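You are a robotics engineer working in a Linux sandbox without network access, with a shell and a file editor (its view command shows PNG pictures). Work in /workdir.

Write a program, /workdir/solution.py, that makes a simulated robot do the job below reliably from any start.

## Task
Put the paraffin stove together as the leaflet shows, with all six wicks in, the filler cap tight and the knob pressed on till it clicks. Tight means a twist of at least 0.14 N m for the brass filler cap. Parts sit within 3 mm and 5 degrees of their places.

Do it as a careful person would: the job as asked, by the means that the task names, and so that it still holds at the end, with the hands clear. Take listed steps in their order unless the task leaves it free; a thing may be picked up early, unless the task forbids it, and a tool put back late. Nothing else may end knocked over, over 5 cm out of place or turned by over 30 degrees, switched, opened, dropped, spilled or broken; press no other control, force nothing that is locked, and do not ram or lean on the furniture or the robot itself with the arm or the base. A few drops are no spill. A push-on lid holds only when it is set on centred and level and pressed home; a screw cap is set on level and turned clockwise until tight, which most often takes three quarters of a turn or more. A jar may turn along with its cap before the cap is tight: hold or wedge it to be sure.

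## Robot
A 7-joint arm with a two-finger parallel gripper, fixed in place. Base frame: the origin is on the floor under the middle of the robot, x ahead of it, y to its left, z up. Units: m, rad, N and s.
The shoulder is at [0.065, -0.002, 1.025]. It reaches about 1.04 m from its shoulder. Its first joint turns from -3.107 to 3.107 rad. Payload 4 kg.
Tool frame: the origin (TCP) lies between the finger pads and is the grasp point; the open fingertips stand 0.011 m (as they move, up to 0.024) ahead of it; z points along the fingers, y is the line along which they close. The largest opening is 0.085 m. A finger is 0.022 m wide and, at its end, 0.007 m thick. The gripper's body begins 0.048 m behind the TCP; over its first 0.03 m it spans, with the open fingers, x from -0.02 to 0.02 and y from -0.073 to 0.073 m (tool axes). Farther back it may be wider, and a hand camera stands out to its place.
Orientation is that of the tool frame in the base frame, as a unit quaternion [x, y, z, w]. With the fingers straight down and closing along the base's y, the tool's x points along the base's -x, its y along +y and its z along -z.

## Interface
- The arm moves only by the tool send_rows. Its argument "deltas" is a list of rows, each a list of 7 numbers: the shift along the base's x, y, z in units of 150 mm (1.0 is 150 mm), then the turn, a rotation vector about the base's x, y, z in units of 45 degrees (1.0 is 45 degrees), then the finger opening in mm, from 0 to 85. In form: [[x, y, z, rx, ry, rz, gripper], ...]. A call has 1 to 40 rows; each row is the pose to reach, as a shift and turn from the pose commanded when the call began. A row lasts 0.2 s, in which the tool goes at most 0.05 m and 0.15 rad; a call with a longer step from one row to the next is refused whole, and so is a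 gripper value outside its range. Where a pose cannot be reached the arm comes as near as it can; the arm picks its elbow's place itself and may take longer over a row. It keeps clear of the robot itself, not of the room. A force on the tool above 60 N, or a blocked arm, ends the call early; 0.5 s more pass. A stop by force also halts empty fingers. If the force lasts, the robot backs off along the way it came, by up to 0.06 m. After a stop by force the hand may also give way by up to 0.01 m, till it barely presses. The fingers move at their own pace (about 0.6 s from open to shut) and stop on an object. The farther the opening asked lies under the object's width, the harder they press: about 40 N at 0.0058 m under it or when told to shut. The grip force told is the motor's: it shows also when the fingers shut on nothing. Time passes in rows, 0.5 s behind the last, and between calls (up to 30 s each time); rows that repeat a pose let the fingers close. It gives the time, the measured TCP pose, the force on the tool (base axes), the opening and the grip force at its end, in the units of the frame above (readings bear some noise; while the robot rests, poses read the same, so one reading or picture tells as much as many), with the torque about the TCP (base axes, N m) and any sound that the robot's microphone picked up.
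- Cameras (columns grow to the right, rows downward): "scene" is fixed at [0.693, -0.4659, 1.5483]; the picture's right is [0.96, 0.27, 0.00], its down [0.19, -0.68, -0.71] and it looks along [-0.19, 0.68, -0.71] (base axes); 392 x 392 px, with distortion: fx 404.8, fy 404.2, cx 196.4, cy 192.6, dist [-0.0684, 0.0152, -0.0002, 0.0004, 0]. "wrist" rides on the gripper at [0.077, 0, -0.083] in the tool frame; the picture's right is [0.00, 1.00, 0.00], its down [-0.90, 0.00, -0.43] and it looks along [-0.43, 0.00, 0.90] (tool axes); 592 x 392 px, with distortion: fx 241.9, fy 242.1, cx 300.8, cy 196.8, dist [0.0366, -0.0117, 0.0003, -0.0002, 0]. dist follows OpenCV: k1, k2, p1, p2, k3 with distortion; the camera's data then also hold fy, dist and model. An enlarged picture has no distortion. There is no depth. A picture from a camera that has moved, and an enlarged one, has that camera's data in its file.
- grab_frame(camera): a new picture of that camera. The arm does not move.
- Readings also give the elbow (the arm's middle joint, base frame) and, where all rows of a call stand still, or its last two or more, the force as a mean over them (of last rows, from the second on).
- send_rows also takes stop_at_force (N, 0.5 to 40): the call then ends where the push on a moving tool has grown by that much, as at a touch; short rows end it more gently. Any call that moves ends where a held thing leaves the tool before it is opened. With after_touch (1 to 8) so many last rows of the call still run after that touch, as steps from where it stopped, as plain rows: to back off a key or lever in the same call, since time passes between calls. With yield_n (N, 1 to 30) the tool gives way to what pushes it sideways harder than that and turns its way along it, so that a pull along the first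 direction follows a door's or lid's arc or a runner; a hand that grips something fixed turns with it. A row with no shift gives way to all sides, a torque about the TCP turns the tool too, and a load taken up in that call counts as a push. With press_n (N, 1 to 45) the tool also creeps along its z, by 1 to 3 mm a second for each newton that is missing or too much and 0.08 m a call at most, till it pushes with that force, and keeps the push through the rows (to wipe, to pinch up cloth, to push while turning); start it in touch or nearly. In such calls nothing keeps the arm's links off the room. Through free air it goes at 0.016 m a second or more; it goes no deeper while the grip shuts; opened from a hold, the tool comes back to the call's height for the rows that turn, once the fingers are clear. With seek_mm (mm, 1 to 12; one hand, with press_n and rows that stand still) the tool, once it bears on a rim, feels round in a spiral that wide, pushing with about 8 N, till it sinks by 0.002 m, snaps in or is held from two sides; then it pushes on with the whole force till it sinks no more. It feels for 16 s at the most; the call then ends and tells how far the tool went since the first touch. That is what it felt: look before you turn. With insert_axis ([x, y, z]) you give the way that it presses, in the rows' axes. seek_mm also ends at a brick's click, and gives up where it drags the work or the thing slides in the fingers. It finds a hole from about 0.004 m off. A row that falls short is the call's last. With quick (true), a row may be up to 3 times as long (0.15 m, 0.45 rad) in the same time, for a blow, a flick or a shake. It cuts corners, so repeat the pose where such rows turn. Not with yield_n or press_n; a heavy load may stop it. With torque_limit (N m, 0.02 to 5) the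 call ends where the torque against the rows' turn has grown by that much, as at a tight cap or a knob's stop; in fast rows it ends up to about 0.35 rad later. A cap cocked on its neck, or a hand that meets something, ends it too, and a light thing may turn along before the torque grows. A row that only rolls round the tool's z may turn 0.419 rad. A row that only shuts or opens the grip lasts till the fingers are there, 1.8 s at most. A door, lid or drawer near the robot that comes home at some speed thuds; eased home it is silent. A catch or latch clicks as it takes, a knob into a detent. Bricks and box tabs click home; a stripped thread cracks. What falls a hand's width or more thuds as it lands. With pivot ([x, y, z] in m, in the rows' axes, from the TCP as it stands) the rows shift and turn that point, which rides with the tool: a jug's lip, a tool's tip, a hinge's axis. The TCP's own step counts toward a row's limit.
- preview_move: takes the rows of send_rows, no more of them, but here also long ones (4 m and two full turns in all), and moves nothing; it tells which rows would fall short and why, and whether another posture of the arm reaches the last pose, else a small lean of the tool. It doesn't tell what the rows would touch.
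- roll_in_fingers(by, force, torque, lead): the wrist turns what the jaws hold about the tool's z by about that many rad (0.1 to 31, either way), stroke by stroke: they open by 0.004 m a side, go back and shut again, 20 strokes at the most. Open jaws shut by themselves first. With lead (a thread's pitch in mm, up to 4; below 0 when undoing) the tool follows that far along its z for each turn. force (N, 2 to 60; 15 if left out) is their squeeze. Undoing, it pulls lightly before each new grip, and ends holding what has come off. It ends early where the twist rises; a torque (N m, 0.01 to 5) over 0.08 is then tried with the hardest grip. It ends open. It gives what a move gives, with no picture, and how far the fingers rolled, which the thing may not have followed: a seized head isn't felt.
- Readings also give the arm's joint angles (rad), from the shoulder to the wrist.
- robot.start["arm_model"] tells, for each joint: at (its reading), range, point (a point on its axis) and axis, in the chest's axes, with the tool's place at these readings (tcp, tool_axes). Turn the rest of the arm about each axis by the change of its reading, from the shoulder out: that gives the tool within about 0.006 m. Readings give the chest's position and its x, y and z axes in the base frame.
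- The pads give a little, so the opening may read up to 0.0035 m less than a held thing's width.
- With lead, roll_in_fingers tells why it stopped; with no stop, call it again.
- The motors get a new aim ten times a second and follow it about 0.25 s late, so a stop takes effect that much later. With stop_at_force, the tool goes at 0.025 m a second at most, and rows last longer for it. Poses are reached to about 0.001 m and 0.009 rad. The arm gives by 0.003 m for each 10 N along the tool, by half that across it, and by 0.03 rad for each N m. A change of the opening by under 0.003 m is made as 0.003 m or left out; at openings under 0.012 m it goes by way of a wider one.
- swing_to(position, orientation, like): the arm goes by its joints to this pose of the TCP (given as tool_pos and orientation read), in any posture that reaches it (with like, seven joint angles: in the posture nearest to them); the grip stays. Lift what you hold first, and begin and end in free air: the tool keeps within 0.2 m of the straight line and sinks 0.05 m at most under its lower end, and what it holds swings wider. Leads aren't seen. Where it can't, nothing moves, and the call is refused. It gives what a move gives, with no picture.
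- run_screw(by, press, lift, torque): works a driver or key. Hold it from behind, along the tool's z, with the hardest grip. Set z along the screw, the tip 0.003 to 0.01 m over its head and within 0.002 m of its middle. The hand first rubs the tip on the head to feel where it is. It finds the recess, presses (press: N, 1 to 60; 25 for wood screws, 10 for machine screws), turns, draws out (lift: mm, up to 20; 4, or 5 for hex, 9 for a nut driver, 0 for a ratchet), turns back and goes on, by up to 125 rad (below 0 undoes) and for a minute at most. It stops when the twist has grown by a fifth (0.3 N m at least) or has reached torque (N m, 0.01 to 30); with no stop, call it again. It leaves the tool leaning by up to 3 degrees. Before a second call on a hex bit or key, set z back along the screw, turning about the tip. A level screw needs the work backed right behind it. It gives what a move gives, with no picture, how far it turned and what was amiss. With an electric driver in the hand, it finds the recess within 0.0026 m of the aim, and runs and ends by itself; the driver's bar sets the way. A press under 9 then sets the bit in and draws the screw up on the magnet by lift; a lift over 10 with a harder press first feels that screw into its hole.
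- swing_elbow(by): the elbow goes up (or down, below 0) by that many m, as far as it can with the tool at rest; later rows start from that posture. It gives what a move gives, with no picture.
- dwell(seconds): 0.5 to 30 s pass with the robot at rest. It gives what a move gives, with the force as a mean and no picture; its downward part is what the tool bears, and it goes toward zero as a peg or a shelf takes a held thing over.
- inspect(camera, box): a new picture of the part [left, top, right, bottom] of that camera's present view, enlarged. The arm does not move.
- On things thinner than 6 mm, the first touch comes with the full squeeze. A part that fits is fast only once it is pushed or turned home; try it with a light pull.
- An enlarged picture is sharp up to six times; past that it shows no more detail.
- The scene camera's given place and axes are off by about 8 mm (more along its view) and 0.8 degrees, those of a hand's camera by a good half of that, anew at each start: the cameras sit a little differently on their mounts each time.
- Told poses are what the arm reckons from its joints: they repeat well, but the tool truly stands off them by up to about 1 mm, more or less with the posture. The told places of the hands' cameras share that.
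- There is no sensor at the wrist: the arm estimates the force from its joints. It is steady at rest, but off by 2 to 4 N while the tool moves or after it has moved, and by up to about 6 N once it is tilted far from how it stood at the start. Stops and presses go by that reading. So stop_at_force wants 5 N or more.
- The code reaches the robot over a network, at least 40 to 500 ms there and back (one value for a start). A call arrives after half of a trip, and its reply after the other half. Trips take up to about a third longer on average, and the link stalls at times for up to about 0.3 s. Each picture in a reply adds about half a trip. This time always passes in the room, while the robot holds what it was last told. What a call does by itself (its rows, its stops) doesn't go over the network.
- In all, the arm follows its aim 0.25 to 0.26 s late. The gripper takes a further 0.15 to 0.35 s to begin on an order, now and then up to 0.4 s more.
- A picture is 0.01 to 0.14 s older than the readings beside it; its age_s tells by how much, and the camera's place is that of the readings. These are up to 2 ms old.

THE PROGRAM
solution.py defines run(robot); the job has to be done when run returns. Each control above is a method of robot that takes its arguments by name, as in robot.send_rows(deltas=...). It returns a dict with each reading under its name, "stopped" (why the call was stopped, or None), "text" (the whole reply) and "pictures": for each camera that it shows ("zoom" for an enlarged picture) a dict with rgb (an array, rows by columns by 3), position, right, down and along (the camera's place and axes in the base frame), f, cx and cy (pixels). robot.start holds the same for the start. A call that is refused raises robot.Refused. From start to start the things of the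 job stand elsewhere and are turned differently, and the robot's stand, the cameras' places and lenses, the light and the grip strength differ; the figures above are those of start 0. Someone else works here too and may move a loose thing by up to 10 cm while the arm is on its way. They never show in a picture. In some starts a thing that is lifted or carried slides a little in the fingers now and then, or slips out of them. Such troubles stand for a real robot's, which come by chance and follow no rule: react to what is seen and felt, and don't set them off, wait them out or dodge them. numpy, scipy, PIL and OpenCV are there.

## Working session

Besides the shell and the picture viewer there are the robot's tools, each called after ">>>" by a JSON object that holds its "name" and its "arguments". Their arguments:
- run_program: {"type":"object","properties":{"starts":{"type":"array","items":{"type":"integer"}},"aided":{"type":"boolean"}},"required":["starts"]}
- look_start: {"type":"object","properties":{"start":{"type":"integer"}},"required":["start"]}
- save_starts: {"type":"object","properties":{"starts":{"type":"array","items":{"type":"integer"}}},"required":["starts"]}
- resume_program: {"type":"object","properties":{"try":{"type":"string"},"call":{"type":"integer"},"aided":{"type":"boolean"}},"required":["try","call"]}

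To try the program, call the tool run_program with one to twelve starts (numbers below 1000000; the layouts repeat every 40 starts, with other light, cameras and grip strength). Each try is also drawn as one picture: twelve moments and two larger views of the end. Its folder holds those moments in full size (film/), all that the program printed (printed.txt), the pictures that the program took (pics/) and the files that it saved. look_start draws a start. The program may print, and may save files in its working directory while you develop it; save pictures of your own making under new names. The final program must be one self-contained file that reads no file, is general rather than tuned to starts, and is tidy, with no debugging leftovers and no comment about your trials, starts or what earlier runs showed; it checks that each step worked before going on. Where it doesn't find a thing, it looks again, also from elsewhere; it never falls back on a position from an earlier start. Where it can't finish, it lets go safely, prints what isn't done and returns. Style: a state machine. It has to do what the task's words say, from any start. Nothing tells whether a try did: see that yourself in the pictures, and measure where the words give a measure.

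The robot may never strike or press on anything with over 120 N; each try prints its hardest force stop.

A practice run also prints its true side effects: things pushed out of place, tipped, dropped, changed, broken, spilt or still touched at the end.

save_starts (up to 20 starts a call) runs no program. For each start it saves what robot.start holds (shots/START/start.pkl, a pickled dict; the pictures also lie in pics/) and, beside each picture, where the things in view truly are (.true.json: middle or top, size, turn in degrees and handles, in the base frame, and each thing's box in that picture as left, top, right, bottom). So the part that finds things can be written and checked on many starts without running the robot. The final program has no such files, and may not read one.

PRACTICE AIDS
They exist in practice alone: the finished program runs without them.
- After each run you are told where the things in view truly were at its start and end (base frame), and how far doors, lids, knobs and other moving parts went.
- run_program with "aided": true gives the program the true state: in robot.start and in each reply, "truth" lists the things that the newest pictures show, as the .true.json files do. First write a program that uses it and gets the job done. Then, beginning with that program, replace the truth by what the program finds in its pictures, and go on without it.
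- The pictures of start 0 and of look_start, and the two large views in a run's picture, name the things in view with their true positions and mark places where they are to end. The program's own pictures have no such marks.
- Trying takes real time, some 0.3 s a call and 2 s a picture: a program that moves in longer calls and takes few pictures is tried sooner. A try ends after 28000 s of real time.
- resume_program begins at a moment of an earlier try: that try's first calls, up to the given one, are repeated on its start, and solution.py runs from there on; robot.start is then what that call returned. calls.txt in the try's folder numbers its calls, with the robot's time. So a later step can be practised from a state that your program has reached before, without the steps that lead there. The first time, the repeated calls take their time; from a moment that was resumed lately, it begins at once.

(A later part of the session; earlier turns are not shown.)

```bash
cd /workdir && tail -c 4000 runs/029_start96/printed.txt | tr -s ' ' | tail -8 | cut -c1-300; grep -h -A1 ">> lower pan" runs/02[5-9]*/printed.txt | grep -v "^--" | grep -v ">> lower" | cut -c1-150; awk 'length>120' src/*.py
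```

```text
>> lower pan support t=743 cpu=175 call=439
 !! stopped in row 6: the force on the tool passed its limit at 60 N (the readings are from after the stop); the commanded pose is now the measured one | None | F [1.6 1.9 1.9] w 6.0 tcp [473.9 316.6 960. ] q [ 0.7 0.3 0.2 1.9 -0.2 0.5 0.3] []
>> let_go pan support t=748 cpu=175 call=441
 measure_seated v [196] 0.72/108 0.78/118 score 0.72 off [0.2 1.5 0.1] tilt 0.4 yaw -1.5 | T-e [0.7 0.7 0.2] tilt 0 yaw -49.0
>> choose_part t=752 cpu=175 call=444
>> finish t=752 cpu=175 call=444
The stove is complete.
 
>> let_go pan support t=712 cpu=211 call=417
>> let_go pan support t=1828 cpu=649 call=743
>> let_go pan support t=710 cpu=212 call=406
>> let_go pan support t=711 cpu=214 call=411
>> let_go pan support t=788 cpu=247 call=454
>> let_go pan support t=11848 cpu=3890 call=4253
>> let_go pan support t=3670 cpu=1095 call=1572
>> let_go pan support t=3236 cpu=762 call=1154
>> let_go pan support t=2190 cpu=508 call=895
>> let_go pan support t=2135 cpu=498 call=1011
>> let_go pan support t=1567 cpu=397 call=713
>> let_go pan support t=911 cpu=217 call=525
>> let_go pan support t=836 cpu=171 call=417
>> let_go pan support t=766 cpu=174 call=414
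   !! stopped in row 6: TOUCH | None | F [ 0.2 -1.1 -1.1] w 6.1 tcp [350.1 337.6 960.6] q [ 1.2  0.2  0.4  2.  -0.1  0.6 -0.1] []
>> let_go pan support t=762 cpu=188 call=426
>> let_go pan support t=967 cpu=214 call=455
   !! stopped in row 6: TOUCH | None | F [-3.6  0.  -3. ] w 6.1 tcp [421.  335.5 962. ] q [ 0.9  0.3  0.1  2.  -0.1  0.5  0.1] []
>> let_go pan support t=782 cpu=167 call=403
>> let_go pan support t=869 cpu=199 call=464
   !! stopped in row 5: TOUCH | None | F [-0.7  1.5  2.8] w 6.1 tcp [524.5 372.2 961.9] q [ 0.6  0.5 -0.1  1.6 -0.   0.6  0.1] []
>> let_go pan support t=738 cpu=173 call=411
>> let_go pan support t=678 cpu=170 call=403
>> let_go pan support t=768 cpu=180 call=436
   !! stopped in row 6: TOUCH | None | F [ 1.1 -0.4  0.6] w 6.0 tcp [456.5 372.5 962.1] q [ 0.7  0.4 -0.1  1.8  0.1  0.5 -0.1] []
   !! stopped in row 6: TOUCH | None | F [-0.8  0.  -1.2] w 5.9 tcp [513.9 364.9 961.6] q [ 0.6  0.4 -0.   1.8 -0.1  0.4  0.1] []
>> let_go pan support t=913 cpu=176 call=431
>> let_go pan support t=781 cpu=168 call=411
>> let_go pan support t=748 cpu=172 call=410
>> let_go pan support t=681 cpu=166 call=407
   !! stopped in row 6: the force on the tool passed its limit at 60 N (the readings are from after the stop); the commanded pose is now the measured 
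   !! stopped in row 5: TOUCH | None | F [-0.8 -0.3  2.6] w 6.0 tcp [545.5 325.3 961.7] q [ 0.5  0.5 -0.   1.5 -0.1  0.8  0.2] []
   !! stopped in row 6: TOUCH | None | F [1.7 0.2 2.8] w 6.1 tcp [457.1 370.1 961.2] q [ 1.   0.4  0.3  1.8 -0.2  0.5  0.1] []
```

>>> {"name": "run_program", "arguments": {"starts": [89,160,161,162,163,164,165,166,167,168,169,170], "aided": true}}

```text
start 89: the program ran to its end; ended at 2545 s after 876 calls; force stops 0; side effects: none; picture: runs/030_start89/film.png
truly, at the start (base frame, m): stove tank middle [0.513, 0.357, 0.79], turned -45.0 degrees; cotton wick middle [0.15, 0.55, 0.772], turned -31.0 degrees; cotton wick middle [0.186, 0.529, 0.772], turned -31.0 degrees; cotton wick middle [0.222, 0.507, 0.772], turned -31.0 degrees; cotton wick middle [0.258, 0.485, 0.772], turned -31.0 degrees; cotton wick middle [0.293, 0.464, 0.772], turned -31.0 degrees; cotton wick middle [0.172, 0.588, 0.772], turned -31.0 degrees; stove leg middle [0.244, 0.545, 0.818], turned -31.0 degrees; stove leg middle [0.28, 0.523, 0.818], turned -31.0 degrees; stove leg middle [0.316, 0.501, 0.818], turned -31.0 degrees; inner burner sleeve middle [0.602, 0.059, 0.77], turned 116.0 degrees; outer burner sleeve middle [0.531, 0.14, 0.775], turned 48.0 degrees; green chimney middle [0.418, 0.536, 0.787], turned -45.0 degrees; black top ring middle [0.742, 0.163, 0.748], turned -45.0 degrees; pan support middle [0.392, 0.769, 0.755], turned 122.0 degrees; brass filler cap middle [0.725, -0.026, 0.748], turned -64.0 degrees
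truly, at the end (base frame, m): stove tank middle [0.518, 0.35, 0.79], turned -52.0 degrees; cotton wick middle [0.505, 0.319, 0.822], turned -67.0 degrees; cotton wick middle [0.497, 0.375, 0.822], turned -67.0 degrees; cotton wick middle [0.538, 0.323, 0.822], turned 23.0 degrees; cotton wick middle [0.53, 0.38, 0.822], turned -37.0 degrees; cotton wick middle [0.55, 0.355, 0.822], turned -67.0 degrees; cotton wick middle [0.485, 0.345, 0.822], turned -28.0 degrees; stove leg middle [0.244, 0.544, 0.818], turned -31.0 degrees; stove leg middle [0.28, 0.522, 0.818], turned -31.0 degrees; stove leg middle [0.316, 0.501, 0.818], turned -31.0 degrees; inner burner sleeve middle [0.517, 0.35, 0.855], turned 150.0 degrees; outer burner sleeve middle [0.531, 0.14, 0.775], turned 48.0 degrees; green chimney middle [0.418, 0.536, 0.787], turned -45.0 degrees; black top ring middle [0.742, 0.163, 0.748], turned -45.0 degrees; pan support middle [0.392, 0.769, 0.755], turned 122.0 degrees; brass filler cap middle [0.452, 0.298, 0.837], turned -10.0 degrees

start 160: the program ran to its end; ended at 806 s after 458 calls; force stops 0; side effects: none; picture: runs/030_start160/film.png
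truly, at the start (base frame, m): stove tank middle [0.576, 0.366, 0.79], turned -48.0 degrees; cotton wick middle [0.235, 0.527, 0.772], turned -44.0 degrees; cotton wick middle [0.265, 0.498, 0.772], turned -44.0 degrees; cotton wick middle [0.295, 0.468, 0.772], turned -44.0 degrees; cotton wick middle [0.325, 0.439, 0.772], turned -44.0 degrees; cotton wick middle [0.355, 0.41, 0.772], turned -44.0 degrees; cotton wick middle [0.265, 0.558, 0.772], turned -44.0 degrees; stove leg middle [0.326, 0.5, 0.818], turned -44.0 degrees; stove leg middle [0.356, 0.47, 0.818], turned -44.0 degrees; stove leg middle [0.386, 0.441, 0.818], turned -44.0 degrees; inner burner sleeve middle [0.55, 0.174, 0.77], turned -64.0 degrees; outer burner sleeve middle [0.641, 0.137, 0.775], turned -44.0 degrees; green chimney middle [0.463, 0.529, 0.787], turned -43.0 degrees; black top ring middle [0.828, 0.17, 0.748], turned -44.0 degrees; pan support middle [0.38, 0.693, 0.755], turned 145.0 degrees; brass filler cap middle [0.799, -0.022, 0.748], turned 68.0 degrees
truly, at the end (base frame, m): stove tank middle [0.577, 0.365, 0.79], turned -50.0 degrees; cotton wick middle [0.544, 0.359, 0.822], turned -96.0 degrees; cotton wick middle [0.556, 0.39, 0.822], turned -64.0 degrees; cotton wick middle [0.597, 0.339, 0.822], turned -96.0 degrees; cotton wick middle [0.588, 0.396, 0.822], turned -78.0 degrees; cotton wick middle [0.609, 0.37, 0.822], turned -21.0 degrees; cotton wick middle [0.565, 0.334, 0.822], turned -96.0 degrees; stove leg middle [0.591, 0.284, 0.868], turned -20.0 degrees; stove leg middle [0.5, 0.394, 0.868], turned -140.0 degrees; stove leg middle [0.64, 0.418, 0.868], turned -81.0 degrees; inner burner sleeve middle [0.577, 0.366, 0.855], turned -37.0 degrees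; outer burner sleeve middle [0.577, 0.365, 0.86], turned -32.0 degrees; green chimney middle [0.576, 0.366, 0.872], turned -60.0 degrees; black top ring middle [0.576, 0.364, 0.938], turned -50.0 degrees; pan support middle [0.576, 0.364, 0.941], turned 131.0 degrees; brass filler cap middle [0.512, 0.311, 0.837], turned 95.0 degrees

start 161: the program ran to its end; ended at 764 s after 441 calls; force stops 0; side effects: none; picture: runs/030_start161/film.png
truly, at the start (base frame, m): stove tank middle [0.5, 0.439, 0.79], turned -46.0 degrees; cotton wick middle [0.155, 0.589, 0.772], turned -47.0 degrees; cotton wick middle [0.184, 0.558, 0.772], turned -47.0 degrees; cotton wick middle [0.213, 0.528, 0.772], turned -47.0 degrees; cotton wick middle [0.241, 0.497, 0.772], turned -47.0 degrees; cotton wick middle [0.27, 0.467, 0.772], turned -47.0 degrees; cotton wick middle [0.187, 0.619, 0.772], turned -47.0 degrees; stove leg middle [0.245, 0.558, 0.818], turned -47.0 degrees; stove leg middle [0.273, 0.527, 0.818], turned -47.0 degrees; stove leg middle [0.302, 0.497, 0.818], turned -47.0 degrees; inner burner sleeve middle [0.614, 0.143, 0.77], turned -28.0 degrees; outer burner sleeve middle [0.543, 0.23, 0.775], turned -43.0 degrees; green chimney middle [0.352, 0.595, 0.787], turned -139.0 degrees; black top ring middle [0.779, 0.215, 0.748], turned -43.0 degrees; pan support middle [0.285, 0.801, 0.755], turned -97.0 degrees; brass filler cap middle [0.656, 0.058, 0.748], turned -45.0 degrees
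truly, at the end (base frame, m): stove tank middle [0.503, 0.439, 0.79], turned -48.0 degrees; cotton wick middle [0.47, 0.432, 0.822], turned -93.0 degrees; cotton wick middle [0.48, 0.463, 0.822], turned -77.0 degrees; cotton wick middle [0.525, 0.415, 0.822], turned -79.0 degrees; cotton wick middle [0.513, 0.47, 0.822], turned -93.0 degrees; cotton wick middle [0.535, 0.447, 0.822], turned -18.0 degrees; cotton wick middle [0.492, 0.408, 0.822], turned -79.0 degrees; stove leg middle [0.519, 0.359, 0.868], turned -34.0 degrees; stove leg middle [0.425, 0.464, 0.868], turned -123.0 degrees; stove leg middle [0.564, 0.494, 0.868], turned -94.0 degrees; inner burner sleeve middle [0.504, 0.439, 0.855], turned 0.0 degrees; outer burner sleeve middle [0.503, 0.439, 0.86], turned -18.0 degrees; green chimney middle [0.504, 0.44, 0.872], turned -156.0 degrees; black top ring middle [0.503, 0.437, 0.938], turned -48.0 degrees; pan support middle [0.505, 0.436, 0.941], turned -137.0 degrees; brass filler cap middle [0.44, 0.383, 0.837], turned 1.0 degrees

start 162: the program ran to its end; ended at 831 s after 444 calls; force stops 0; side effects: none; picture: runs/030_start162/film.png
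truly, at the start (base frame, m): stove tank middle [0.583, 0.428, 0.79], turned -45.0 degrees; cotton wick middle [0.224, 0.607, 0.772], turned -46.0 degrees; cotton wick middle [0.254, 0.577, 0.772], turned -46.0 degrees; cotton wick middle [0.283, 0.547, 0.772], turned -46.0 degrees; cotton wick middle [0.312, 0.517, 0.772], turned -46.0 degrees; cotton wick middle [0.341, 0.487, 0.772], turned -46.0 degrees; cotton wick middle [0.256, 0.638, 0.772], turned -46.0 degrees; stove leg middle [0.314, 0.578, 0.818], turned -46.0 degrees; stove leg middle [0.344, 0.548, 0.818], turned -46.0 degrees; stove leg middle [0.373, 0.517, 0.818], turned -46.0 degrees; inner burner sleeve middle [0.671, 0.146, 0.77], turned -22.0 degrees; outer burner sleeve middle [0.619, 0.231, 0.775], turned -45.0 degrees; green chimney middle [0.499, 0.613, 0.787], turned -47.0 degrees; black top ring middle [0.842, 0.205, 0.748], turned -52.0 degrees; pan support middle [0.45, 0.807, 0.755], turned -159.0 degrees; brass filler cap middle [0.713, 0.083, 0.748], turned 53.0 degrees
truly, at the end (base frame, m): stove tank middle [0.584, 0.427, 0.79], turned -47.0 degrees; cotton wick middle [0.552, 0.419, 0.822], turned -92.0 degrees; cotton wick middle [0.561, 0.45, 0.822], turned -77.0 degrees; cotton wick middle [0.606, 0.403, 0.822], turned -92.0 degrees; cotton wick middle [0.593, 0.458, 0.822], turned -47.0 degrees; cotton wick middle [0.616, 0.434, 0.822], turned -17.0 degrees; cotton wick middle [0.575, 0.395, 0.822], turned -76.0 degrees; stove leg middle [0.603, 0.347, 0.868], turned -31.0 degrees; stove leg middle [0.505, 0.45, 0.868], turned -122.0 degrees; stove leg middle [0.644, 0.483, 0.868], turned -76.0 degrees; inner burner sleeve middle [0.584, 0.426, 0.855], turned 22.0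 degrees; outer burner sleeve middle [0.585, 0.426, 0.86], turned -31.0 degrees; green chimney middle [0.584, 0.427, 0.872], turned -65.0 degrees; black top ring middle [0.585, 0.427, 0.938], turned -47.0 degrees; pan support middle [0.585, 0.427, 0.941], turned -137.0 degrees; brass filler cap middle [0.523, 0.369, 0.837], turned 97.0 degrees

start 163: the program ran to its end; ended at 791 s after 423 calls; force stops 0; side effects: none; picture: runs/030_start163/film.png
truly, at the start (base frame, m): stove tank middle [0.371, 0.357, 0.79], turned -45.0 degrees; cotton wick middle [0.04, 0.564, 0.772], turned -50.0 degrees; cotton wick middle [0.067, 0.532, 0.772], turned -50.0 degrees; cotton wick middle [0.094, 0.5, 0.772], turned -50.0 degrees; cotton wick middle [0.121, 0.468, 0.772], turned -50.0 degrees; cotton wick middle [0.147, 0.435, 0.772], turned -50.0 degrees; cotton wick middle [0.074, 0.593, 0.772], turned -50.0 degrees; stove leg middle [0.127, 0.528, 0.818], turned -50.0 degrees; stove leg middle [0.154, 0.496, 0.818], turned -50.0 degrees; stove leg middle [0.181, 0.464, 0.818], turned -50.0 degrees; inner burner sleeve middle [0.47, 0.078, 0.77], turned -51.0 degrees; outer burner sleeve middle [0.399, 0.149, 0.775], turned -42.0 degrees; green chimney middle [0.285, 0.532, 0.787], turned -47.0 degrees; black top ring middle [0.601, 0.163, 0.748], turned -45.0 degrees; pan support middle [0.189, 0.682, 0.755], turned -164.0 degrees; brass filler cap middle [0.507, 0.294, 0.748], turned -37.0 degrees
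truly, at the end (base frame, m): stove tank middle [0.375, 0.352, 0.79], turned -50.0 degrees; cotton wick middle [0.342, 0.347, 0.822], turned -122.0 degrees; cotton wick middle [0.354, 0.378, 0.822], turned -66.0 degrees; cotton wick middle [0.386, 0.383, 0.822], turned -35.0 degrees; cotton wick middle [0.407, 0.358, 0.822], turned -21.0 degrees; cotton wick middle [0.363, 0.322, 0.822], turned -80.0 degrees; stove leg middle [0.389, 0.271, 0.868], turned -50.0 degrees; stove leg middle [0.298, 0.381, 0.868], turned -86.0 degrees; stove leg middle [0.438, 0.405, 0.868], turned -65.0 degrees; inner burner sleeve middle [0.375, 0.353, 0.855], turned -12.0 degrees; outer burner sleeve middle [0.375, 0.353, 0.86], turned -15.0 degrees; green chimney middle [0.375, 0.354, 0.872], turned -68.0 degrees; black top ring middle [0.375, 0.353, 0.938], turned -51.0 degrees; pan support middle [0.376, 0.354, 0.941], turned 131.0 degrees; brass filler cap middle [0.31, 0.299, 0.837], turned -103.0 degrees; red wick knob middle [0.453, 0.323, 0.837], turned 29.0 degrees

start 164: the program ran to its end; ended at 757 s after 422 calls; force stops 0; side effects: none; picture: runs/030_start164/film.png
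truly, at the start (base frame, m): stove tank middle [0.477, 0.322, 0.79], turned -45.0 degrees; cotton wick middle [0.158, 0.452, 0.772], turned -41.0 degrees; cotton wick middle [0.19, 0.425, 0.772], turned -41.0 degrees; cotton wick middle [0.221, 0.397, 0.772], turned -41.0 degrees; cotton wick middle [0.253, 0.369, 0.772], turned -41.0 degrees; cotton wick middle [0.284, 0.342, 0.772], turned -41.0 degrees; cotton wick middle [0.187, 0.485, 0.772], turned -41.0 degrees; stove leg middle [0.25, 0.43, 0.818], turned -41.0 degrees; stove leg middle [0.282, 0.402, 0.818], turned -41.0 degrees; stove leg middle [0.313, 0.375, 0.818], turned -41.0 degrees; inner burner sleeve middle [0.565, 0.015, 0.77], turned -35.0 degrees; outer burner sleeve middle [0.497, 0.109, 0.775], turned -45.0 degrees; green chimney middle [0.368, 0.495, 0.787], turned 22.0 degrees; black top ring middle [0.708, 0.135, 0.748], turned -48.0 degrees; pan support middle [0.317, 0.718, 0.755], turned -88.0 degrees; brass filler cap middle [0.659, -0.093, 0.748], turned 7.0 degrees
truly, at the end (base frame, m): stove tank middle [0.541, 0.269, 0.79], turned -46.0 degrees; cotton wick middle [0.51, 0.261, 0.822], turned -91.0 degrees; cotton wick middle [0.518, 0.293, 0.822], turned -76.0 degrees; cotton wick middle [0.564, 0.245, 0.822], turned -75.0 degrees; cotton wick middle [0.551, 0.301, 0.822], turned -91.0 degrees; cotton wick middle [0.573, 0.276, 0.822], turned -75.0 degrees; cotton wick middle [0.532, 0.237, 0.822], turned -90.0 degrees; stove leg middle [0.562, 0.189, 0.868], turned -166.0 degrees; stove leg middle [0.462, 0.291, 0.868], turned -122.0 degrees; stove leg middle [0.6, 0.326, 0.868], turned -120.0 degrees; inner burner sleeve middle [0.541, 0.269, 0.855], turned -6.0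 degrees; outer burner sleeve middle [0.542, 0.268, 0.86], turned -28.0 degrees; green chimney middle [0.541, 0.269, 0.872], turned -9.0 degrees; black top ring middle [0.541, 0.268, 0.938], turned -46.0 degrees; pan support middle [0.541, 0.268, 0.941], turned -136.0 degrees; brass filler cap middle [0.481, 0.21, 0.837], turned 8.0 degrees

start 165: the program ran to its end; ended at 684 s after 411 calls; force stops 0; side effects: none; picture: runs/030_start165/film.png
truly, at the start (base frame, m): stove tank middle [0.442, 0.357, 0.79], turned -45.0 degrees; cotton wick middle [0.09, 0.521, 0.772], turned -45.0 degrees; cotton wick middle [0.119, 0.492, 0.772], turned -45.0 degrees; cotton wick middle [0.149, 0.462, 0.772], turned -45.0 degrees; cotton wick middle [0.179, 0.432, 0.772], turned -45.0 degrees; cotton wick middle [0.209, 0.403, 0.772], turned -45.0 degrees; cotton wick middle [0.121, 0.552, 0.772], turned -45.0 degrees; stove leg middle [0.18, 0.493, 0.818], turned -45.0 degrees; stove leg middle [0.21, 0.464, 0.818], turned -45.0 degrees; stove leg middle [0.24, 0.434, 0.818], turned -45.0 degrees; inner burner sleeve middle [0.546, 0.065, 0.77], turned -83.0 degrees; outer burner sleeve middle [0.467, 0.144, 0.775], turned -47.0 degrees; green chimney middle [0.326, 0.512, 0.787], turned -40.0 degrees; black top ring middle [0.672, 0.163, 0.748], turned -45.0 degrees; pan support middle [0.245, 0.67, 0.755], turned -144.0 degrees; brass filler cap middle [0.615, -0.055, 0.748], turned 55.0 degrees
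truly, at the end (base frame, m): stove tank middle [0.442, 0.355, 0.79], turned -48.0 degrees; cotton wick middle [0.41, 0.347, 0.822], turned -63.0 degrees; cotton wick middle [0.419, 0.379, 0.822], turned -63.0 degrees; cotton wick middle [0.464, 0.331, 0.822], turned -78.0 degrees; cotton wick middle [0.452, 0.386, 0.822], turned -33.0 degrees; cotton wick middle [0.474, 0.362, 0.822], turned -17.0 degrees; cotton wick middle [0.432, 0.323, 0.822], turned -93.0 degrees; stove leg middle [0.46, 0.275, 0.868], turned -33.0 degrees; stove leg middle [0.364, 0.38, 0.868], turned -123.0 degrees; stove leg middle [0.503, 0.41, 0.868], turned -78.0 degrees; inner burner sleeve middle [0.441, 0.355, 0.855], turned -61.0 degrees; outer burner sleeve middle [0.442, 0.355, 0.86], turned -19.0 degrees; green chimney middle [0.442, 0.355, 0.872], turned -58.0 degrees; black top ring middle [0.441, 0.354, 0.938], turned -48.0 degrees; pan support middle [0.44, 0.355, 0.941], turned -138.0 degrees; brass filler cap middle [0.38, 0.298, 0.837], turned 72.0 degrees

start 166: the program ran to its end; ended at 1807 s after 658 calls; force stops 0; side effects: none; picture: runs/030_start166/film.png
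truly, at the start (base frame, m): stove tank middle [0.442, 0.357, 0.79], turned -45.0 degrees; cotton wick middle [0.094, 0.504, 0.772], turned -47.0 degrees; cotton wick middle [0.123, 0.473, 0.772], turned -47.0 degrees; cotton wick middle [0.152, 0.442, 0.772], turned -47.0 degrees; cotton wick middle [0.18, 0.412, 0.772], turned -47.0 degrees; cotton wick middle [0.209, 0.381, 0.772], turned -47.0 degrees; cotton wick middle [0.127, 0.534, 0.772], turned -47.0 degrees; stove leg middle [0.184, 0.472, 0.818], turned -47.0 degrees; stove leg middle [0.212, 0.442, 0.818], turned -47.0 degrees; stove leg middle [0.241, 0.411, 0.818], turned -47.0 degrees; inner burner sleeve middle [0.552, 0.071, 0.77], turned -117.0 degrees; outer burner sleeve middle [0.478, 0.16, 0.775], turned -45.0 degrees; green chimney middle [0.308, 0.509, 0.787], turned 45.0 degrees; black top ring middle [0.672, 0.163, 0.748], turned -45.0 degrees; pan support middle [0.208, 0.652, 0.755], turned -54.0 degrees; brass filler cap middle [0.634, -0.066, 0.748], turned 97.0 degrees
truly, at the end (base frame, m): stove tank middle [0.441, 0.357, 0.79], turned -46.0 degrees; cotton wick middle [0.409, 0.349, 0.822], turned -106.0 degrees; cotton wick middle [0.418, 0.38, 0.822], turned -61.0 degrees; cotton wick middle [0.45, 0.389, 0.822], turned 14.0 degrees; cotton wick middle [0.432, 0.325, 0.822], turned -90.0 degrees; stove leg middle [0.184, 0.472, 0.818], turned -47.0 degrees; stove leg middle [0.212, 0.441, 0.818], turned -47.0 degrees; stove leg middle [0.241, 0.411, 0.818], turned -47.0 degrees; inner burner sleeve middle [0.441, 0.357, 0.855], turned -88.0 degrees; outer burner sleeve middle [0.413, 0.181, 0.775], turned -46.0 degrees; green chimney middle [0.308, 0.509, 0.787], turned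 45.0 degrees; black top ring middle [0.672, 0.163, 0.748], turned -45.0 degrees; pan support middle [0.208, 0.652, 0.755], turned -54.0 degrees; brass filler cap middle [0.381, 0.298, 0.837], turned 115.0 degrees; red wick knob middle [0.522, 0.334, 0.837], turned 94.0 degrees; white bulb guard middle [0.706, -0.1, 0.774], turned -45.0 degrees

start 167: the program ran to its end; ended at 791 s after 415 calls; force stops 0; side effects: none; picture: runs/030_start167/film.png
truly, at the start (base frame, m): stove tank middle [0.583, 0.286, 0.79], turned -45.0 degrees; cotton wick middle [0.257, 0.416, 0.772], turned -49.0 degrees; cotton wick middle [0.284, 0.384, 0.772], turned -49.0 degrees; cotton wick middle [0.311, 0.352, 0.772], turned -49.0 degrees; cotton wick middle [0.339, 0.32, 0.772], turned -49.0 degrees; cotton wick middle [0.366, 0.288, 0.772], turned -49.0 degrees; cotton wick middle [0.29, 0.445, 0.772], turned -49.0 degrees; stove leg middle [0.345, 0.381, 0.818], turned -49.0 degrees; stove leg middle [0.372, 0.349, 0.818], turned -49.0 degrees; stove leg middle [0.399, 0.317, 0.818], turned -49.0 degrees; inner burner sleeve middle [0.683, 0.027, 0.77], turned 45.0 degrees; outer burner sleeve middle [0.619, 0.089, 0.775], turned -45.0 degrees; green chimney middle [0.506, 0.47, 0.787], turned -45.0 degrees; black top ring middle [0.845, 0.074, 0.748], turned -43.0 degrees; pan support middle [0.433, 0.617, 0.755], turned 39.0 degrees; brass filler cap middle [0.643, -0.03, 0.748], turned 14.0 degrees
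truly, at the end (base frame, m): stove tank middle [0.583, 0.286, 0.79], turned -45.0 degrees; cotton wick middle [0.55, 0.277, 0.822], turned -90.0 degrees; cotton wick middle [0.56, 0.309, 0.822], turned -75.0 degrees; cotton wick middle [0.606, 0.263, 0.822], turned -75.0 degrees; cotton wick middle [0.591, 0.318, 0.822], turned -76.0 degrees; cotton wick middle [0.615, 0.294, 0.822], turned -45.0 degrees; cotton wick middle [0.574, 0.255, 0.822], turned -90.0 degrees; stove leg middle [0.603, 0.207, 0.868], turned -15.0 degrees; stove leg middle [0.503, 0.308, 0.868], turned -120.0 degrees; stove leg middle [0.641, 0.344, 0.868], turned -90.0 degrees; inner burner sleeve middle [0.582, 0.287, 0.855], turned 75.0 degrees; outer burner sleeve middle [0.583, 0.286, 0.86], turned -17.0 degrees; green chimney middle [0.583, 0.287, 0.872], turned -60.0 degrees; black top ring middle [0.583, 0.287, 0.938], turned -45.0 degrees; pan support middle [0.583, 0.286, 0.941], turned 44.0 degrees; brass filler cap middle [0.523, 0.227, 0.837], turned 46.0 degrees

start 168: the program ran to its end; ended at 713 s after 411 calls; force stops 0; side effects: none; picture: runs/030_start168/film.png
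truly, at the start (base frame, m): stove tank middle [0.425, 0.431, 0.79], turned -43.0 degrees; cotton wick middle [0.092, 0.566, 0.772], turned -40.0 degrees; cotton wick middle [0.124, 0.539, 0.772], turned -40.0 degrees; cotton wick middle [0.156, 0.512, 0.772], turned -40.0 degrees; cotton wick middle [0.188, 0.485, 0.772], turned -40.0 degrees; cotton wick middle [0.22, 0.458, 0.772], turned -40.0 degrees; cotton wick middle [0.12, 0.6, 0.772], turned -40.0 degrees; stove leg middle [0.184, 0.545, 0.818], turned -40.0 degrees; stove leg middle [0.216, 0.518, 0.818], turned -40.0 degrees; stove leg middle [0.248, 0.491, 0.818], turned -40.0 degrees; inner burner sleeve middle [0.529, 0.145, 0.77], turned -118.0 degrees; outer burner sleeve middle [0.468, 0.224, 0.775], turned -47.0 degrees; green chimney middle [0.314, 0.598, 0.787], turned 30.0 degrees; black top ring middle [0.672, 0.233, 0.748], turned -45.0 degrees; pan support middle [0.177, 0.798, 0.755], turned -128.0 degrees; brass filler cap middle [0.575, 0.088, 0.748], turned -98.0 degrees
truly, at the end (base frame, m): stove tank middle [0.427, 0.429, 0.79], turned -46.0 degrees; cotton wick middle [0.395, 0.421, 0.822], turned -61.0 degrees; cotton wick middle [0.404, 0.453, 0.822], turned -62.0 degrees; cotton wick middle [0.449, 0.406, 0.822], turned -76.0 degrees; cotton wick middle [0.436, 0.461, 0.822], turned -32.0 degrees; cotton wick middle [0.459, 0.437, 0.822], turned -16.0 degrees; cotton wick middle [0.417, 0.398, 0.822], turned -76.0 degrees; stove leg middle [0.447, 0.349, 0.868], turned -31.0 degrees; stove leg middle [0.348, 0.452, 0.868], turned -121.0 degrees; stove leg middle [0.486, 0.486, 0.868], turned -62.0 degrees; inner burner sleeve middle [0.426, 0.43, 0.855], turned -88.0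 degrees; outer burner sleeve middle [0.426, 0.429, 0.86], turned -34.0 degrees; green chimney middle [0.427, 0.429, 0.872], turned 11.0 degrees; black top ring middle [0.426, 0.429, 0.938], turned -46.0 degrees; pan support middle [0.426, 0.429, 0.941], turned -137.0 degrees; brass filler cap middle [0.366, 0.371, 0.837], turned -53.0 degrees

start 169: the program ran to its end; ended at 842 s after 416 calls; force stops 0; side effects: none; picture: runs/030_start169/film.png
truly, at the start (base frame, m): stove tank middle [0.513, 0.357, 0.79], turned -45.0 degrees; cotton wick middle [0.15, 0.55, 0.772], turned -31.0 degrees; cotton wick middle [0.186, 0.529, 0.772], turned -31.0 degrees; cotton wick middle [0.222, 0.507, 0.772], turned -31.0 degrees; cotton wick middle [0.258, 0.485, 0.772], turned -31.0 degrees; cotton wick middle [0.293, 0.464, 0.772], turned -31.0 degrees; cotton wick middle [0.172, 0.588, 0.772], turned -31.0 degrees; stove leg middle [0.244, 0.545, 0.818], turned -31.0 degrees; stove leg middle [0.28, 0.523, 0.818], turned -31.0 degrees; stove leg middle [0.316, 0.501, 0.818], turned -31.0 degrees; inner burner sleeve middle [0.602, 0.059, 0.77], turned 116.0 degrees; outer burner sleeve middle [0.531, 0.14, 0.775], turned 48.0 degrees; green chimney middle [0.418, 0.536, 0.787], turned -45.0 degrees; black top ring middle [0.742, 0.163, 0.748], turned -45.0 degrees; pan support middle [0.392, 0.769, 0.755], turned 122.0 degrees; brass filler cap middle [0.725, -0.026, 0.748], turned -64.0 degrees
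truly, at the end (base frame, m): stove tank middle [0.517, 0.351, 0.79], turned -51.0 degrees; cotton wick middle [0.505, 0.32, 0.822], turned -66.0 degrees; cotton wick middle [0.496, 0.377, 0.822], turned -66.0 degrees; cotton wick middle [0.538, 0.325, 0.822], turned -80.0 degrees; cotton wick middle [0.528, 0.382, 0.822], turned -81.0 degrees; cotton wick middle [0.549, 0.356, 0.822], turned -21.0 degrees; cotton wick middle [0.485, 0.346, 0.822], turned -66.0 degrees; stove leg middle [0.53, 0.27, 0.868], turned -21.0 degrees; stove leg middle [0.44, 0.38, 0.868], turned -126.0 degrees; stove leg middle [0.581, 0.403, 0.868], turned -81.0 degrees; inner burner sleeve middle [0.518, 0.35, 0.855], turned 151.0 degrees; outer burner sleeve middle [0.517, 0.352, 0.86], turned 73.0 degrees; green chimney middle [0.518, 0.352, 0.872], turned -67.0 degrees; black top ring middle [0.518, 0.352, 0.938], turned -51.0 degrees; pan support middle [0.518, 0.353, 0.941], turned 129.0 degrees; brass filler cap middle [0.452, 0.298, 0.837], turned -39.0 degrees

start 170: the program ran to its end; ended at 714 s after 418 calls; force stops 0; side effects: none; picture: runs/030_start170/film.png
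truly, at the start (base frame, m): stove tank middle [0.544, 0.398, 0.79], turned -44.0 degrees; cotton wick middle [0.186, 0.528, 0.772], turned -45.0 degrees; cotton wick middle [0.215, 0.498, 0.772], turned -45.0 degrees; cotton wick middle [0.245, 0.468, 0.772], turned -45.0 degrees; cotton wick middle [0.274, 0.438, 0.772], turned -45.0 degrees; cotton wick middle [0.304, 0.408, 0.772], turned -45.0 degrees; cotton wick middle [0.217, 0.558, 0.772], turned -45.0 degrees; stove leg middle [0.276, 0.499, 0.818], turned -45.0 degrees; stove leg middle [0.306, 0.469, 0.818], turned -45.0 degrees; stove leg middle [0.335, 0.439, 0.818], turned -45.0 degrees; inner burner sleeve middle [0.65, 0.092, 0.77], turned -20.0 degrees; outer burner sleeve middle [0.565, 0.171, 0.775], turned 134.0 degrees; green chimney middle [0.427, 0.595, 0.787], turned -30.0 degrees; black top ring middle [0.778, 0.198, 0.748], turned -45.0 degrees; pan support middle [0.394, 0.81, 0.755], turned 42.0 degrees; brass filler cap middle [0.721, -0.027, 0.748], turned 160.0 degrees
truly, at the end (base frame, m): stove tank middle [0.547, 0.394, 0.79], turned -48.0 degrees; cotton wick middle [0.515, 0.387, 0.822], turned -93.0 degrees; cotton wick middle [0.526, 0.418, 0.822], turned -78.0 degrees; cotton wick middle [0.569, 0.369, 0.822], turned -78.0 degrees; cotton wick middle [0.557, 0.425, 0.822], turned -33.0 degrees; cotton wick middle [0.579, 0.401, 0.822], turned -19.0 degrees; cotton wick middle [0.536, 0.362, 0.822], turned -78.0 degrees; stove leg middle [0.564, 0.313, 0.868], turned -18.0 degrees; stove leg middle [0.469, 0.42, 0.868], turned -123.0 degrees; stove leg middle [0.608, 0.449, 0.868], turned -93.0 degrees; inner burner sleeve middle [0.548, 0.393, 0.855], turned 7.0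 degrees; outer burner sleeve middle [0.547, 0.395, 0.86], turned 146.0 degrees; green chimney middle [0.547, 0.395, 0.872], turned -50.0 degrees; black top ring middle [0.546, 0.394, 0.938], turned -49.0 degrees; pan support middle [0.546, 0.394, 0.941], turned 41.0 degrees; brass filler cap middle [0.484, 0.338, 0.837], turned 173.0 degrees
```

```bash
cd /workdir && grep -n ">> choose_part\|>> search\|give_up\|Not done\|CRASH" runs/030_start89/printed.txt | tail -30 | cut -c1-150; awk '/choose_part outer/,0' runs/030_start89/printed.txt | head -70 | cut -c1-220
```

```text
3:>> choose_part knob t=89 cpu=83 call=37
23:>> choose_part filler cap t=144 cpu=87 call=71
44:>> choose_part wick t=248 cpu=91 call=102
61:>> choose_part wick t=287 cpu=96 call=125
78:>> choose_part wick t=324 cpu=103 call=147
95:>> choose_part wick t=365 cpu=111 call=169
112:>> choose_part wick t=400 cpu=116 call=191
129:>> choose_part wick t=437 cpu=121 call=213
146:>> choose_part inner sleeve t=472 cpu=126 call=235
165:>> choose_part outer sleeve t=509 cpu=132 call=261
171:>> search outer sleeve t=522 cpu=135 call=266
219:>> search outer sleeve t=1419 cpu=478 call=535
263:>> give_up outer sleeve t=2540 cpu=874 call=875
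264:Not done: outer sleeve, chimney, leg, leg, leg, top ring, pan support
>> choose_part outer sleeve t=509 cpu=132 call=261
>> approach outer sleeve t=509 cpu=132 call=261
      grip cost 1.40 (10, 1, 0, 0) rel 3 pitch 10 roll 0 crowd 0.0 open 14 (530.7 140.3 0.0) tilt 0.0 dir 0 yaw 0.0
      measure_loose v [115] score 0.13 (531.1 140.2 0.0) tilt 0.0 dir 0 yaw 0.0 | T-e [ 0.4 -0.2 -0.2] tilt 0 yaw 48.0
approach: the outer sleeve is not where it was
>> recover outer sleeve t=516 cpu=135 call=263
>> search outer sleeve t=522 cpu=135 call=266
      measure_stove v [116] scores 0.59 (517.3 349.7 0.0) tilt 0.0 dir 0 yaw -52.1 | T-e [ 0.9  0.1 -0.1] tilt 0 yaw -52.0
      locate v [117, 118, 119] candidates 2 cpu 167
      confirm v [120, 121, 122] LOCATE outer sleeve score 0.34 size 457 (529.8 142.7 -0.1) tilt 0.0 dir 115 yaw -0.7 | T-e [ 1.7 -2.7 -0.1] tilt 0 yaw 48.0
      confirm v [123, 124, 125] LOCATE outer sleeve score 0.25 size 362 (513.5 103.2 14.7) tilt 40.2 dir 70 yaw -5.2 | T-e [10.1 15.6 -6.7] tilt 0 yaw 48.0
      locate v [126, 127, 128] candidates 1 cpu 200
      confirm v [129, 130, 131] LOCATE outer sleeve score 0.25 size 406 (563.3 149.4 4.8) tilt 32.7 dir -161 yaw -7.3 | T-e [-14.   -3.4   0.8] tilt 0 yaw 48.0
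      locate v [132, 133, 134] candidates 0 cpu 240
      locate v [135, 136, 137] candidates 0 cpu 274
      locate v [138, 139, 140] candidates 6 cpu 310
      confirm v [141, 142, 143] LOCATE outer sleeve score 0.00 size 0 None 
      confirm v [144, 145, 146] LOCATE outer sleeve score 0.27 size 293 (837.9 302.2 63.1) tilt 93.0 dir -128 yaw -40.7 | T-e [-285.2 -134.8  -26. ] tilt 0 yaw 48.0
      confirm v [147, 148, 149] LOCATE outer sleeve score 0.26 size 300 (720.9 191.1 48.1) tilt 80.6 dir 103 yaw 9.9 | T-e [-181.5  -84.6  -18.8] tilt 0 yaw 48.0
      locate v [150, 151, 152] candidates 8 cpu 342
      confirm v [153, 154, 155] LOCATE outer sleeve score 0.23 size 289 (642.3 123.5 67.3) tilt 94.4 dir -175 yaw -104.5 | T-e [-76.5  19.3 -29.3] tilt 0 yaw 48.0
      confirm v [156, 157, 158] LOCATE outer sleeve score 0.24 size 294 (835.0 -14.5 61.7) tilt 101.6 dir 132 yaw 53.8 | T-e [-280.7  129.5  -19.5] tilt 0 yaw 48.0
      confirm v [159, 160, 161] LOCATE outer sleeve score 0.15 size 300 (547.6 14.9 48.5) tilt 69.8 dir 47 yaw -25.6 | T-e [-38.6 100.9 -26. ] tilt 0 yaw 48.0
      locate v [162, 163, 164] candidates 3 cpu 375
      confirm v [165, 166, 167] LOCATE outer sleeve score 0.24 size 300 (530.5 365.0 131.6) tilt 64.2 dir 46 yaw -21.9 | T-e [ -21.1 -247.7 -112.3] tilt 0 yaw 48.0
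      confirm v [168, 169, 170] LOCATE outer sleeve score 0.22 size 389 (516.9 349.4 84.9) tilt 3.3 dir -141 yaw -52.1 | T-e [  16.  -208.5  -85. ] tilt 0 yaw 48.0
      confirm v [171, 172, 173] LOCATE outer sleeve score 0.20 size 462 (524.4 355.5 109.0) tilt 0.0 dir -13 yaw -0.0 | T-e [   7.1 -215.5 -109.2] tilt 0 yaw 48.0
      locate v [174, 175, 176] candidates 8 cpu 410
      confirm v [177, 178, 179] LOCATE outer sleeve score 0.00 size 0 None 
      confirm v [180, 181, 182] LOCATE outer sleeve score 0.21 size 302 (845.9 18.0 63.1) tilt 82.4 dir 134 yaw 39.9 | T-e [-290.4   97.4  -32.6] tilt 0 yaw 48.0
      confirm v [183, 184, 185] LOCATE outer sleeve score 0.12 size 406 (754.6 145.1 14.1) tilt 19.3 dir -100 yaw -3.1 | T-e [-221.2    6.3  -12.2] tilt 0 yaw 48.0
      locate v [186, 187, 188] candidates 7 cpu 443
      confirm v [189, 190, 191] LOCATE outer sleeve score 0.15 size 269 (272.3 406.6 44.4) tilt 90.0 dir -135 yaw -45.0 | T-e [ 283.7 -242.1   -9.2] tilt 0 yaw 48.0
      confirm v [192, 193, 194] LOCATE outer sleeve score 0.15 size 237 (311.3 603.1 61.6) tilt 94.7 dir -121 yaw -34.1 | T-e [ 237.8 -433.3  -23.6] tilt 0 yaw 48.0
      confirm v [195, 196, 197] LOCATE outer sleeve score 0.16 size 254 (374.1 486.4 159.8) tilt 96.7 dir 89 yaw -0.1 | T-e [ 157.  -381.1 -120.8] tilt 0 yaw 48.0
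      locate v [198, 199, 200] candidates 4 cpu 476
      confirm v [201, 202, 203] LOCATE outer sleeve score 0.31 size 299 (492.9 623.6 123.9) tilt 80.6 dir 152 yaw 49.1 | T-e [  68.8 -499.6  -94.3] tilt 0 yaw 48.0
      confirm v [204, 205, 206] LOCATE outer sleeve score 0.11 size 404 (418.0 535.0 0.0) tilt 0.0 dir 0 yaw -0.2 | T-e [ 113.5 -395.    -0.1] tilt 0 yaw 48.0
   !!  | None | F [0.6 0.5 3.1] w 17.9 tcp [244.5 525.7 974.3] q [ 2.   0.7  0.6  1.5  0.4  1.  -1.6] ["out of reach, approached as far as the arm can: row 2 (row 2: the arm would meet the robot's body; short by 0.01 m a
   !!  | None | F [0.5 0.8 2.8] w 17.9 tcp [244.3 525.8 974.3] q [ 2.   0.7  0.6  1.5  0.4  1.  -1.6] ["out of reach, approached as far as the arm can: row 1 (row 1: the arm would meet the robot's body; short by 0.012 m 
search: the arm fell short
>> recover outer sleeve t=1398 cpu=478 call=518
   !!  | None | F [0.5 0.8 2.8] w 17.9 tcp [244.3 525.8 974.2] q [ 2.   0.7  0.6  1.5  0.4  1.  -1.6] ["out of reach, approached as far as the arm can: row 1 (row 1: the arm would meet the robot's body; short by 0.004 m 
   !!  | None | F [0.5 0.9 2.8] w 17.9 tcp [244.3 525.8 974.2] q [ 2.   0.7  0.6  1.5  0.4  1.  -1.6] ["out of reach, approached as far as the arm can: row 1 (row 1: the arm would meet the robot's body; short by 0.004 m 
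   !!  | None | F [0.5 0.8 2.8] w 17.9 tcp [244.3 525.8 974.2] q [ 2.   0.7  0.6  1.5  0.4  1.  -1.6] ["out of reach, approached as far as the arm can: row 1 (row 1: the arm would meet the robot's body; short by 0.004 m 
   !!  | None | F [0.4 0.7 2.9] w 17.9 tcp [244.3 525.8 974.2] q [ 2.   0.7  0.6  1.5  0.4  1.  -1.6] ["out of reach, approached as far as the arm can: row 1 (row 1: the arm would meet the robot's body; short by 0.004 m 
   !!  | None | F [0.5 0.8 2.7] w 17.9 tcp [244.3 525.8 974.2] q [ 2.   0.7  0.6  1.5  0.4  1.  -1.6] ["out of reach, approached as far as the arm can: row 1 (row 1: the arm would meet the robot's body; short by 0.004 m 
   !!  | None | F [0.5 0.9 2.8] w 17.9 tcp [244.3 525.8 974.2] q [ 2.   0.7  0.6  1.5  0.4  1.  -1.6] ["out of reach, approached as far as the arm can: row 1 (row 1: the arm would meet the robot's body; short by 0.004 m 
   !!  | None | F [0.5 0.8 2.8] w 17.9 tcp [244.3 525.8 974.2] q [ 2.   0.7  0.6  1.5  0.4  1.  -1.6] ["out of reach, approached as far as the arm can: row 1 (row 1: the arm would meet the robot's body; short by 0.004 m 
   !!  | None | F [0.5 0.7 2.7] w 17.9 tcp [244.3 525.8 974.2] q [ 2.   0.7  0.6  1.5  0.4  1.  -1.6] ["out of reach, approached as far as the arm can: row 1 (row 1: the arm would meet the robot's body; short by 0.004 m 
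   !!  | None | F [0.4 0.7 2.9] w 17.9 tcp [244.3 525.8 974.2] q [ 2.   0.7  0.6  1.5  0.4  1.  -1.6] ["out of reach, approached as far as the arm can: row 1 (row 1: the arm would meet the robot's body; short by 0.004 m 
   !!  | None | F [0.4 0.9 2.8] w 17.9 tcp [244.3 525.8 974.2] q [ 2.   0.7  0.6  1.5  0.4  1.  -1.6] ["out of reach, approached as far as the arm can: row 1 (row 1: the arm would meet the robot's body; short by 0.004 m 
recover: it found no way there; nothing moved
>> recover outer sleeve t=1413 cpu=478 call=532
>> search outer sleeve t=1419 cpu=478 call=535
      measure_stove v [207] scores 0.60 (517.2 350.0 0.0) tilt 0.0 dir 0 yaw -52.1 | T-e [ 1.  -0.2 -0.1] tilt 0 yaw -52.0
      locate v [208, 209, 210] candidates 2 cpu 511
      confirm v [211, 212, 213] LOCATE outer sleeve score 0.35 size 456 (530.8 142.7 -0.0) tilt 0.0 dir 162 yaw -0.4 | T-e [ 0.7 -2.7 -0.1] tilt 0 yaw 48.0
      confirm v [214, 215, 216] LOCATE outer sleeve score 0.24 size 360 (524.9 104.1 12.1) tilt 42.3 dir 84 yaw 3.7 | T-e [ 4.2 12.5 -3.2] tilt 0 yaw 48.0
      locate v [217, 218, 219] candidates 1 cpu 545
      confirm v [220, 221, 222] LOCATE outer sleeve score 0.00 size 0 None 
      locate v [223, 224, 225] candidates 0 cpu 578
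      locate v [226, 227, 228] candidates 2 cpu 612
      confirm v [229, 230, 231] LOCATE outer sleeve score 0.23 size 383 (564.7 144.1 20.4) tilt 43.5 dir 173 yaw 4.2 | T-e [ -9.4  -6.9 -10.6] tilt 0 yaw 48.0
      confirm v [232, 233, 234] LOCATE outer sleeve score 0.28 size 395 (517.0 345.7 109.0) tilt 0.0 dir 21 yaw -1.0 | T-e [  14.5 -205.7 -109.2] tilt 0 yaw 48.0
      locate v [235, 236, 237] candidates 6 cpu 648
      confirm v [238, 239, 240] LOCATE outer sleeve score 0.27 size 290 (792.4 251.0 58.1) tilt 88.3 dir 48 yaw -39.8 | T-e [-284.3 -137.4  -24.6] tilt 0 yaw 48.0
      confirm v [241, 242, 243] LOCATE outer sleeve score 0.23 size 293 (720.0 172.3 39.4) tilt 76.8 dir 152 yaw 36.0 | T-e [-158.8  -48.3  -12.1] tilt 0 yaw 48.0
      confirm v [244, 245, 246] LOCATE outer sleeve score 0.23 size 299 (730.6 190.2 58.1) tilt 82.7 dir 102 yaw 9.7 | T-e [-191.8  -84.1  -27.5] tilt 0 yaw 48.0
      locate v [247, 248, 249] candidates 8 cpu 680
```

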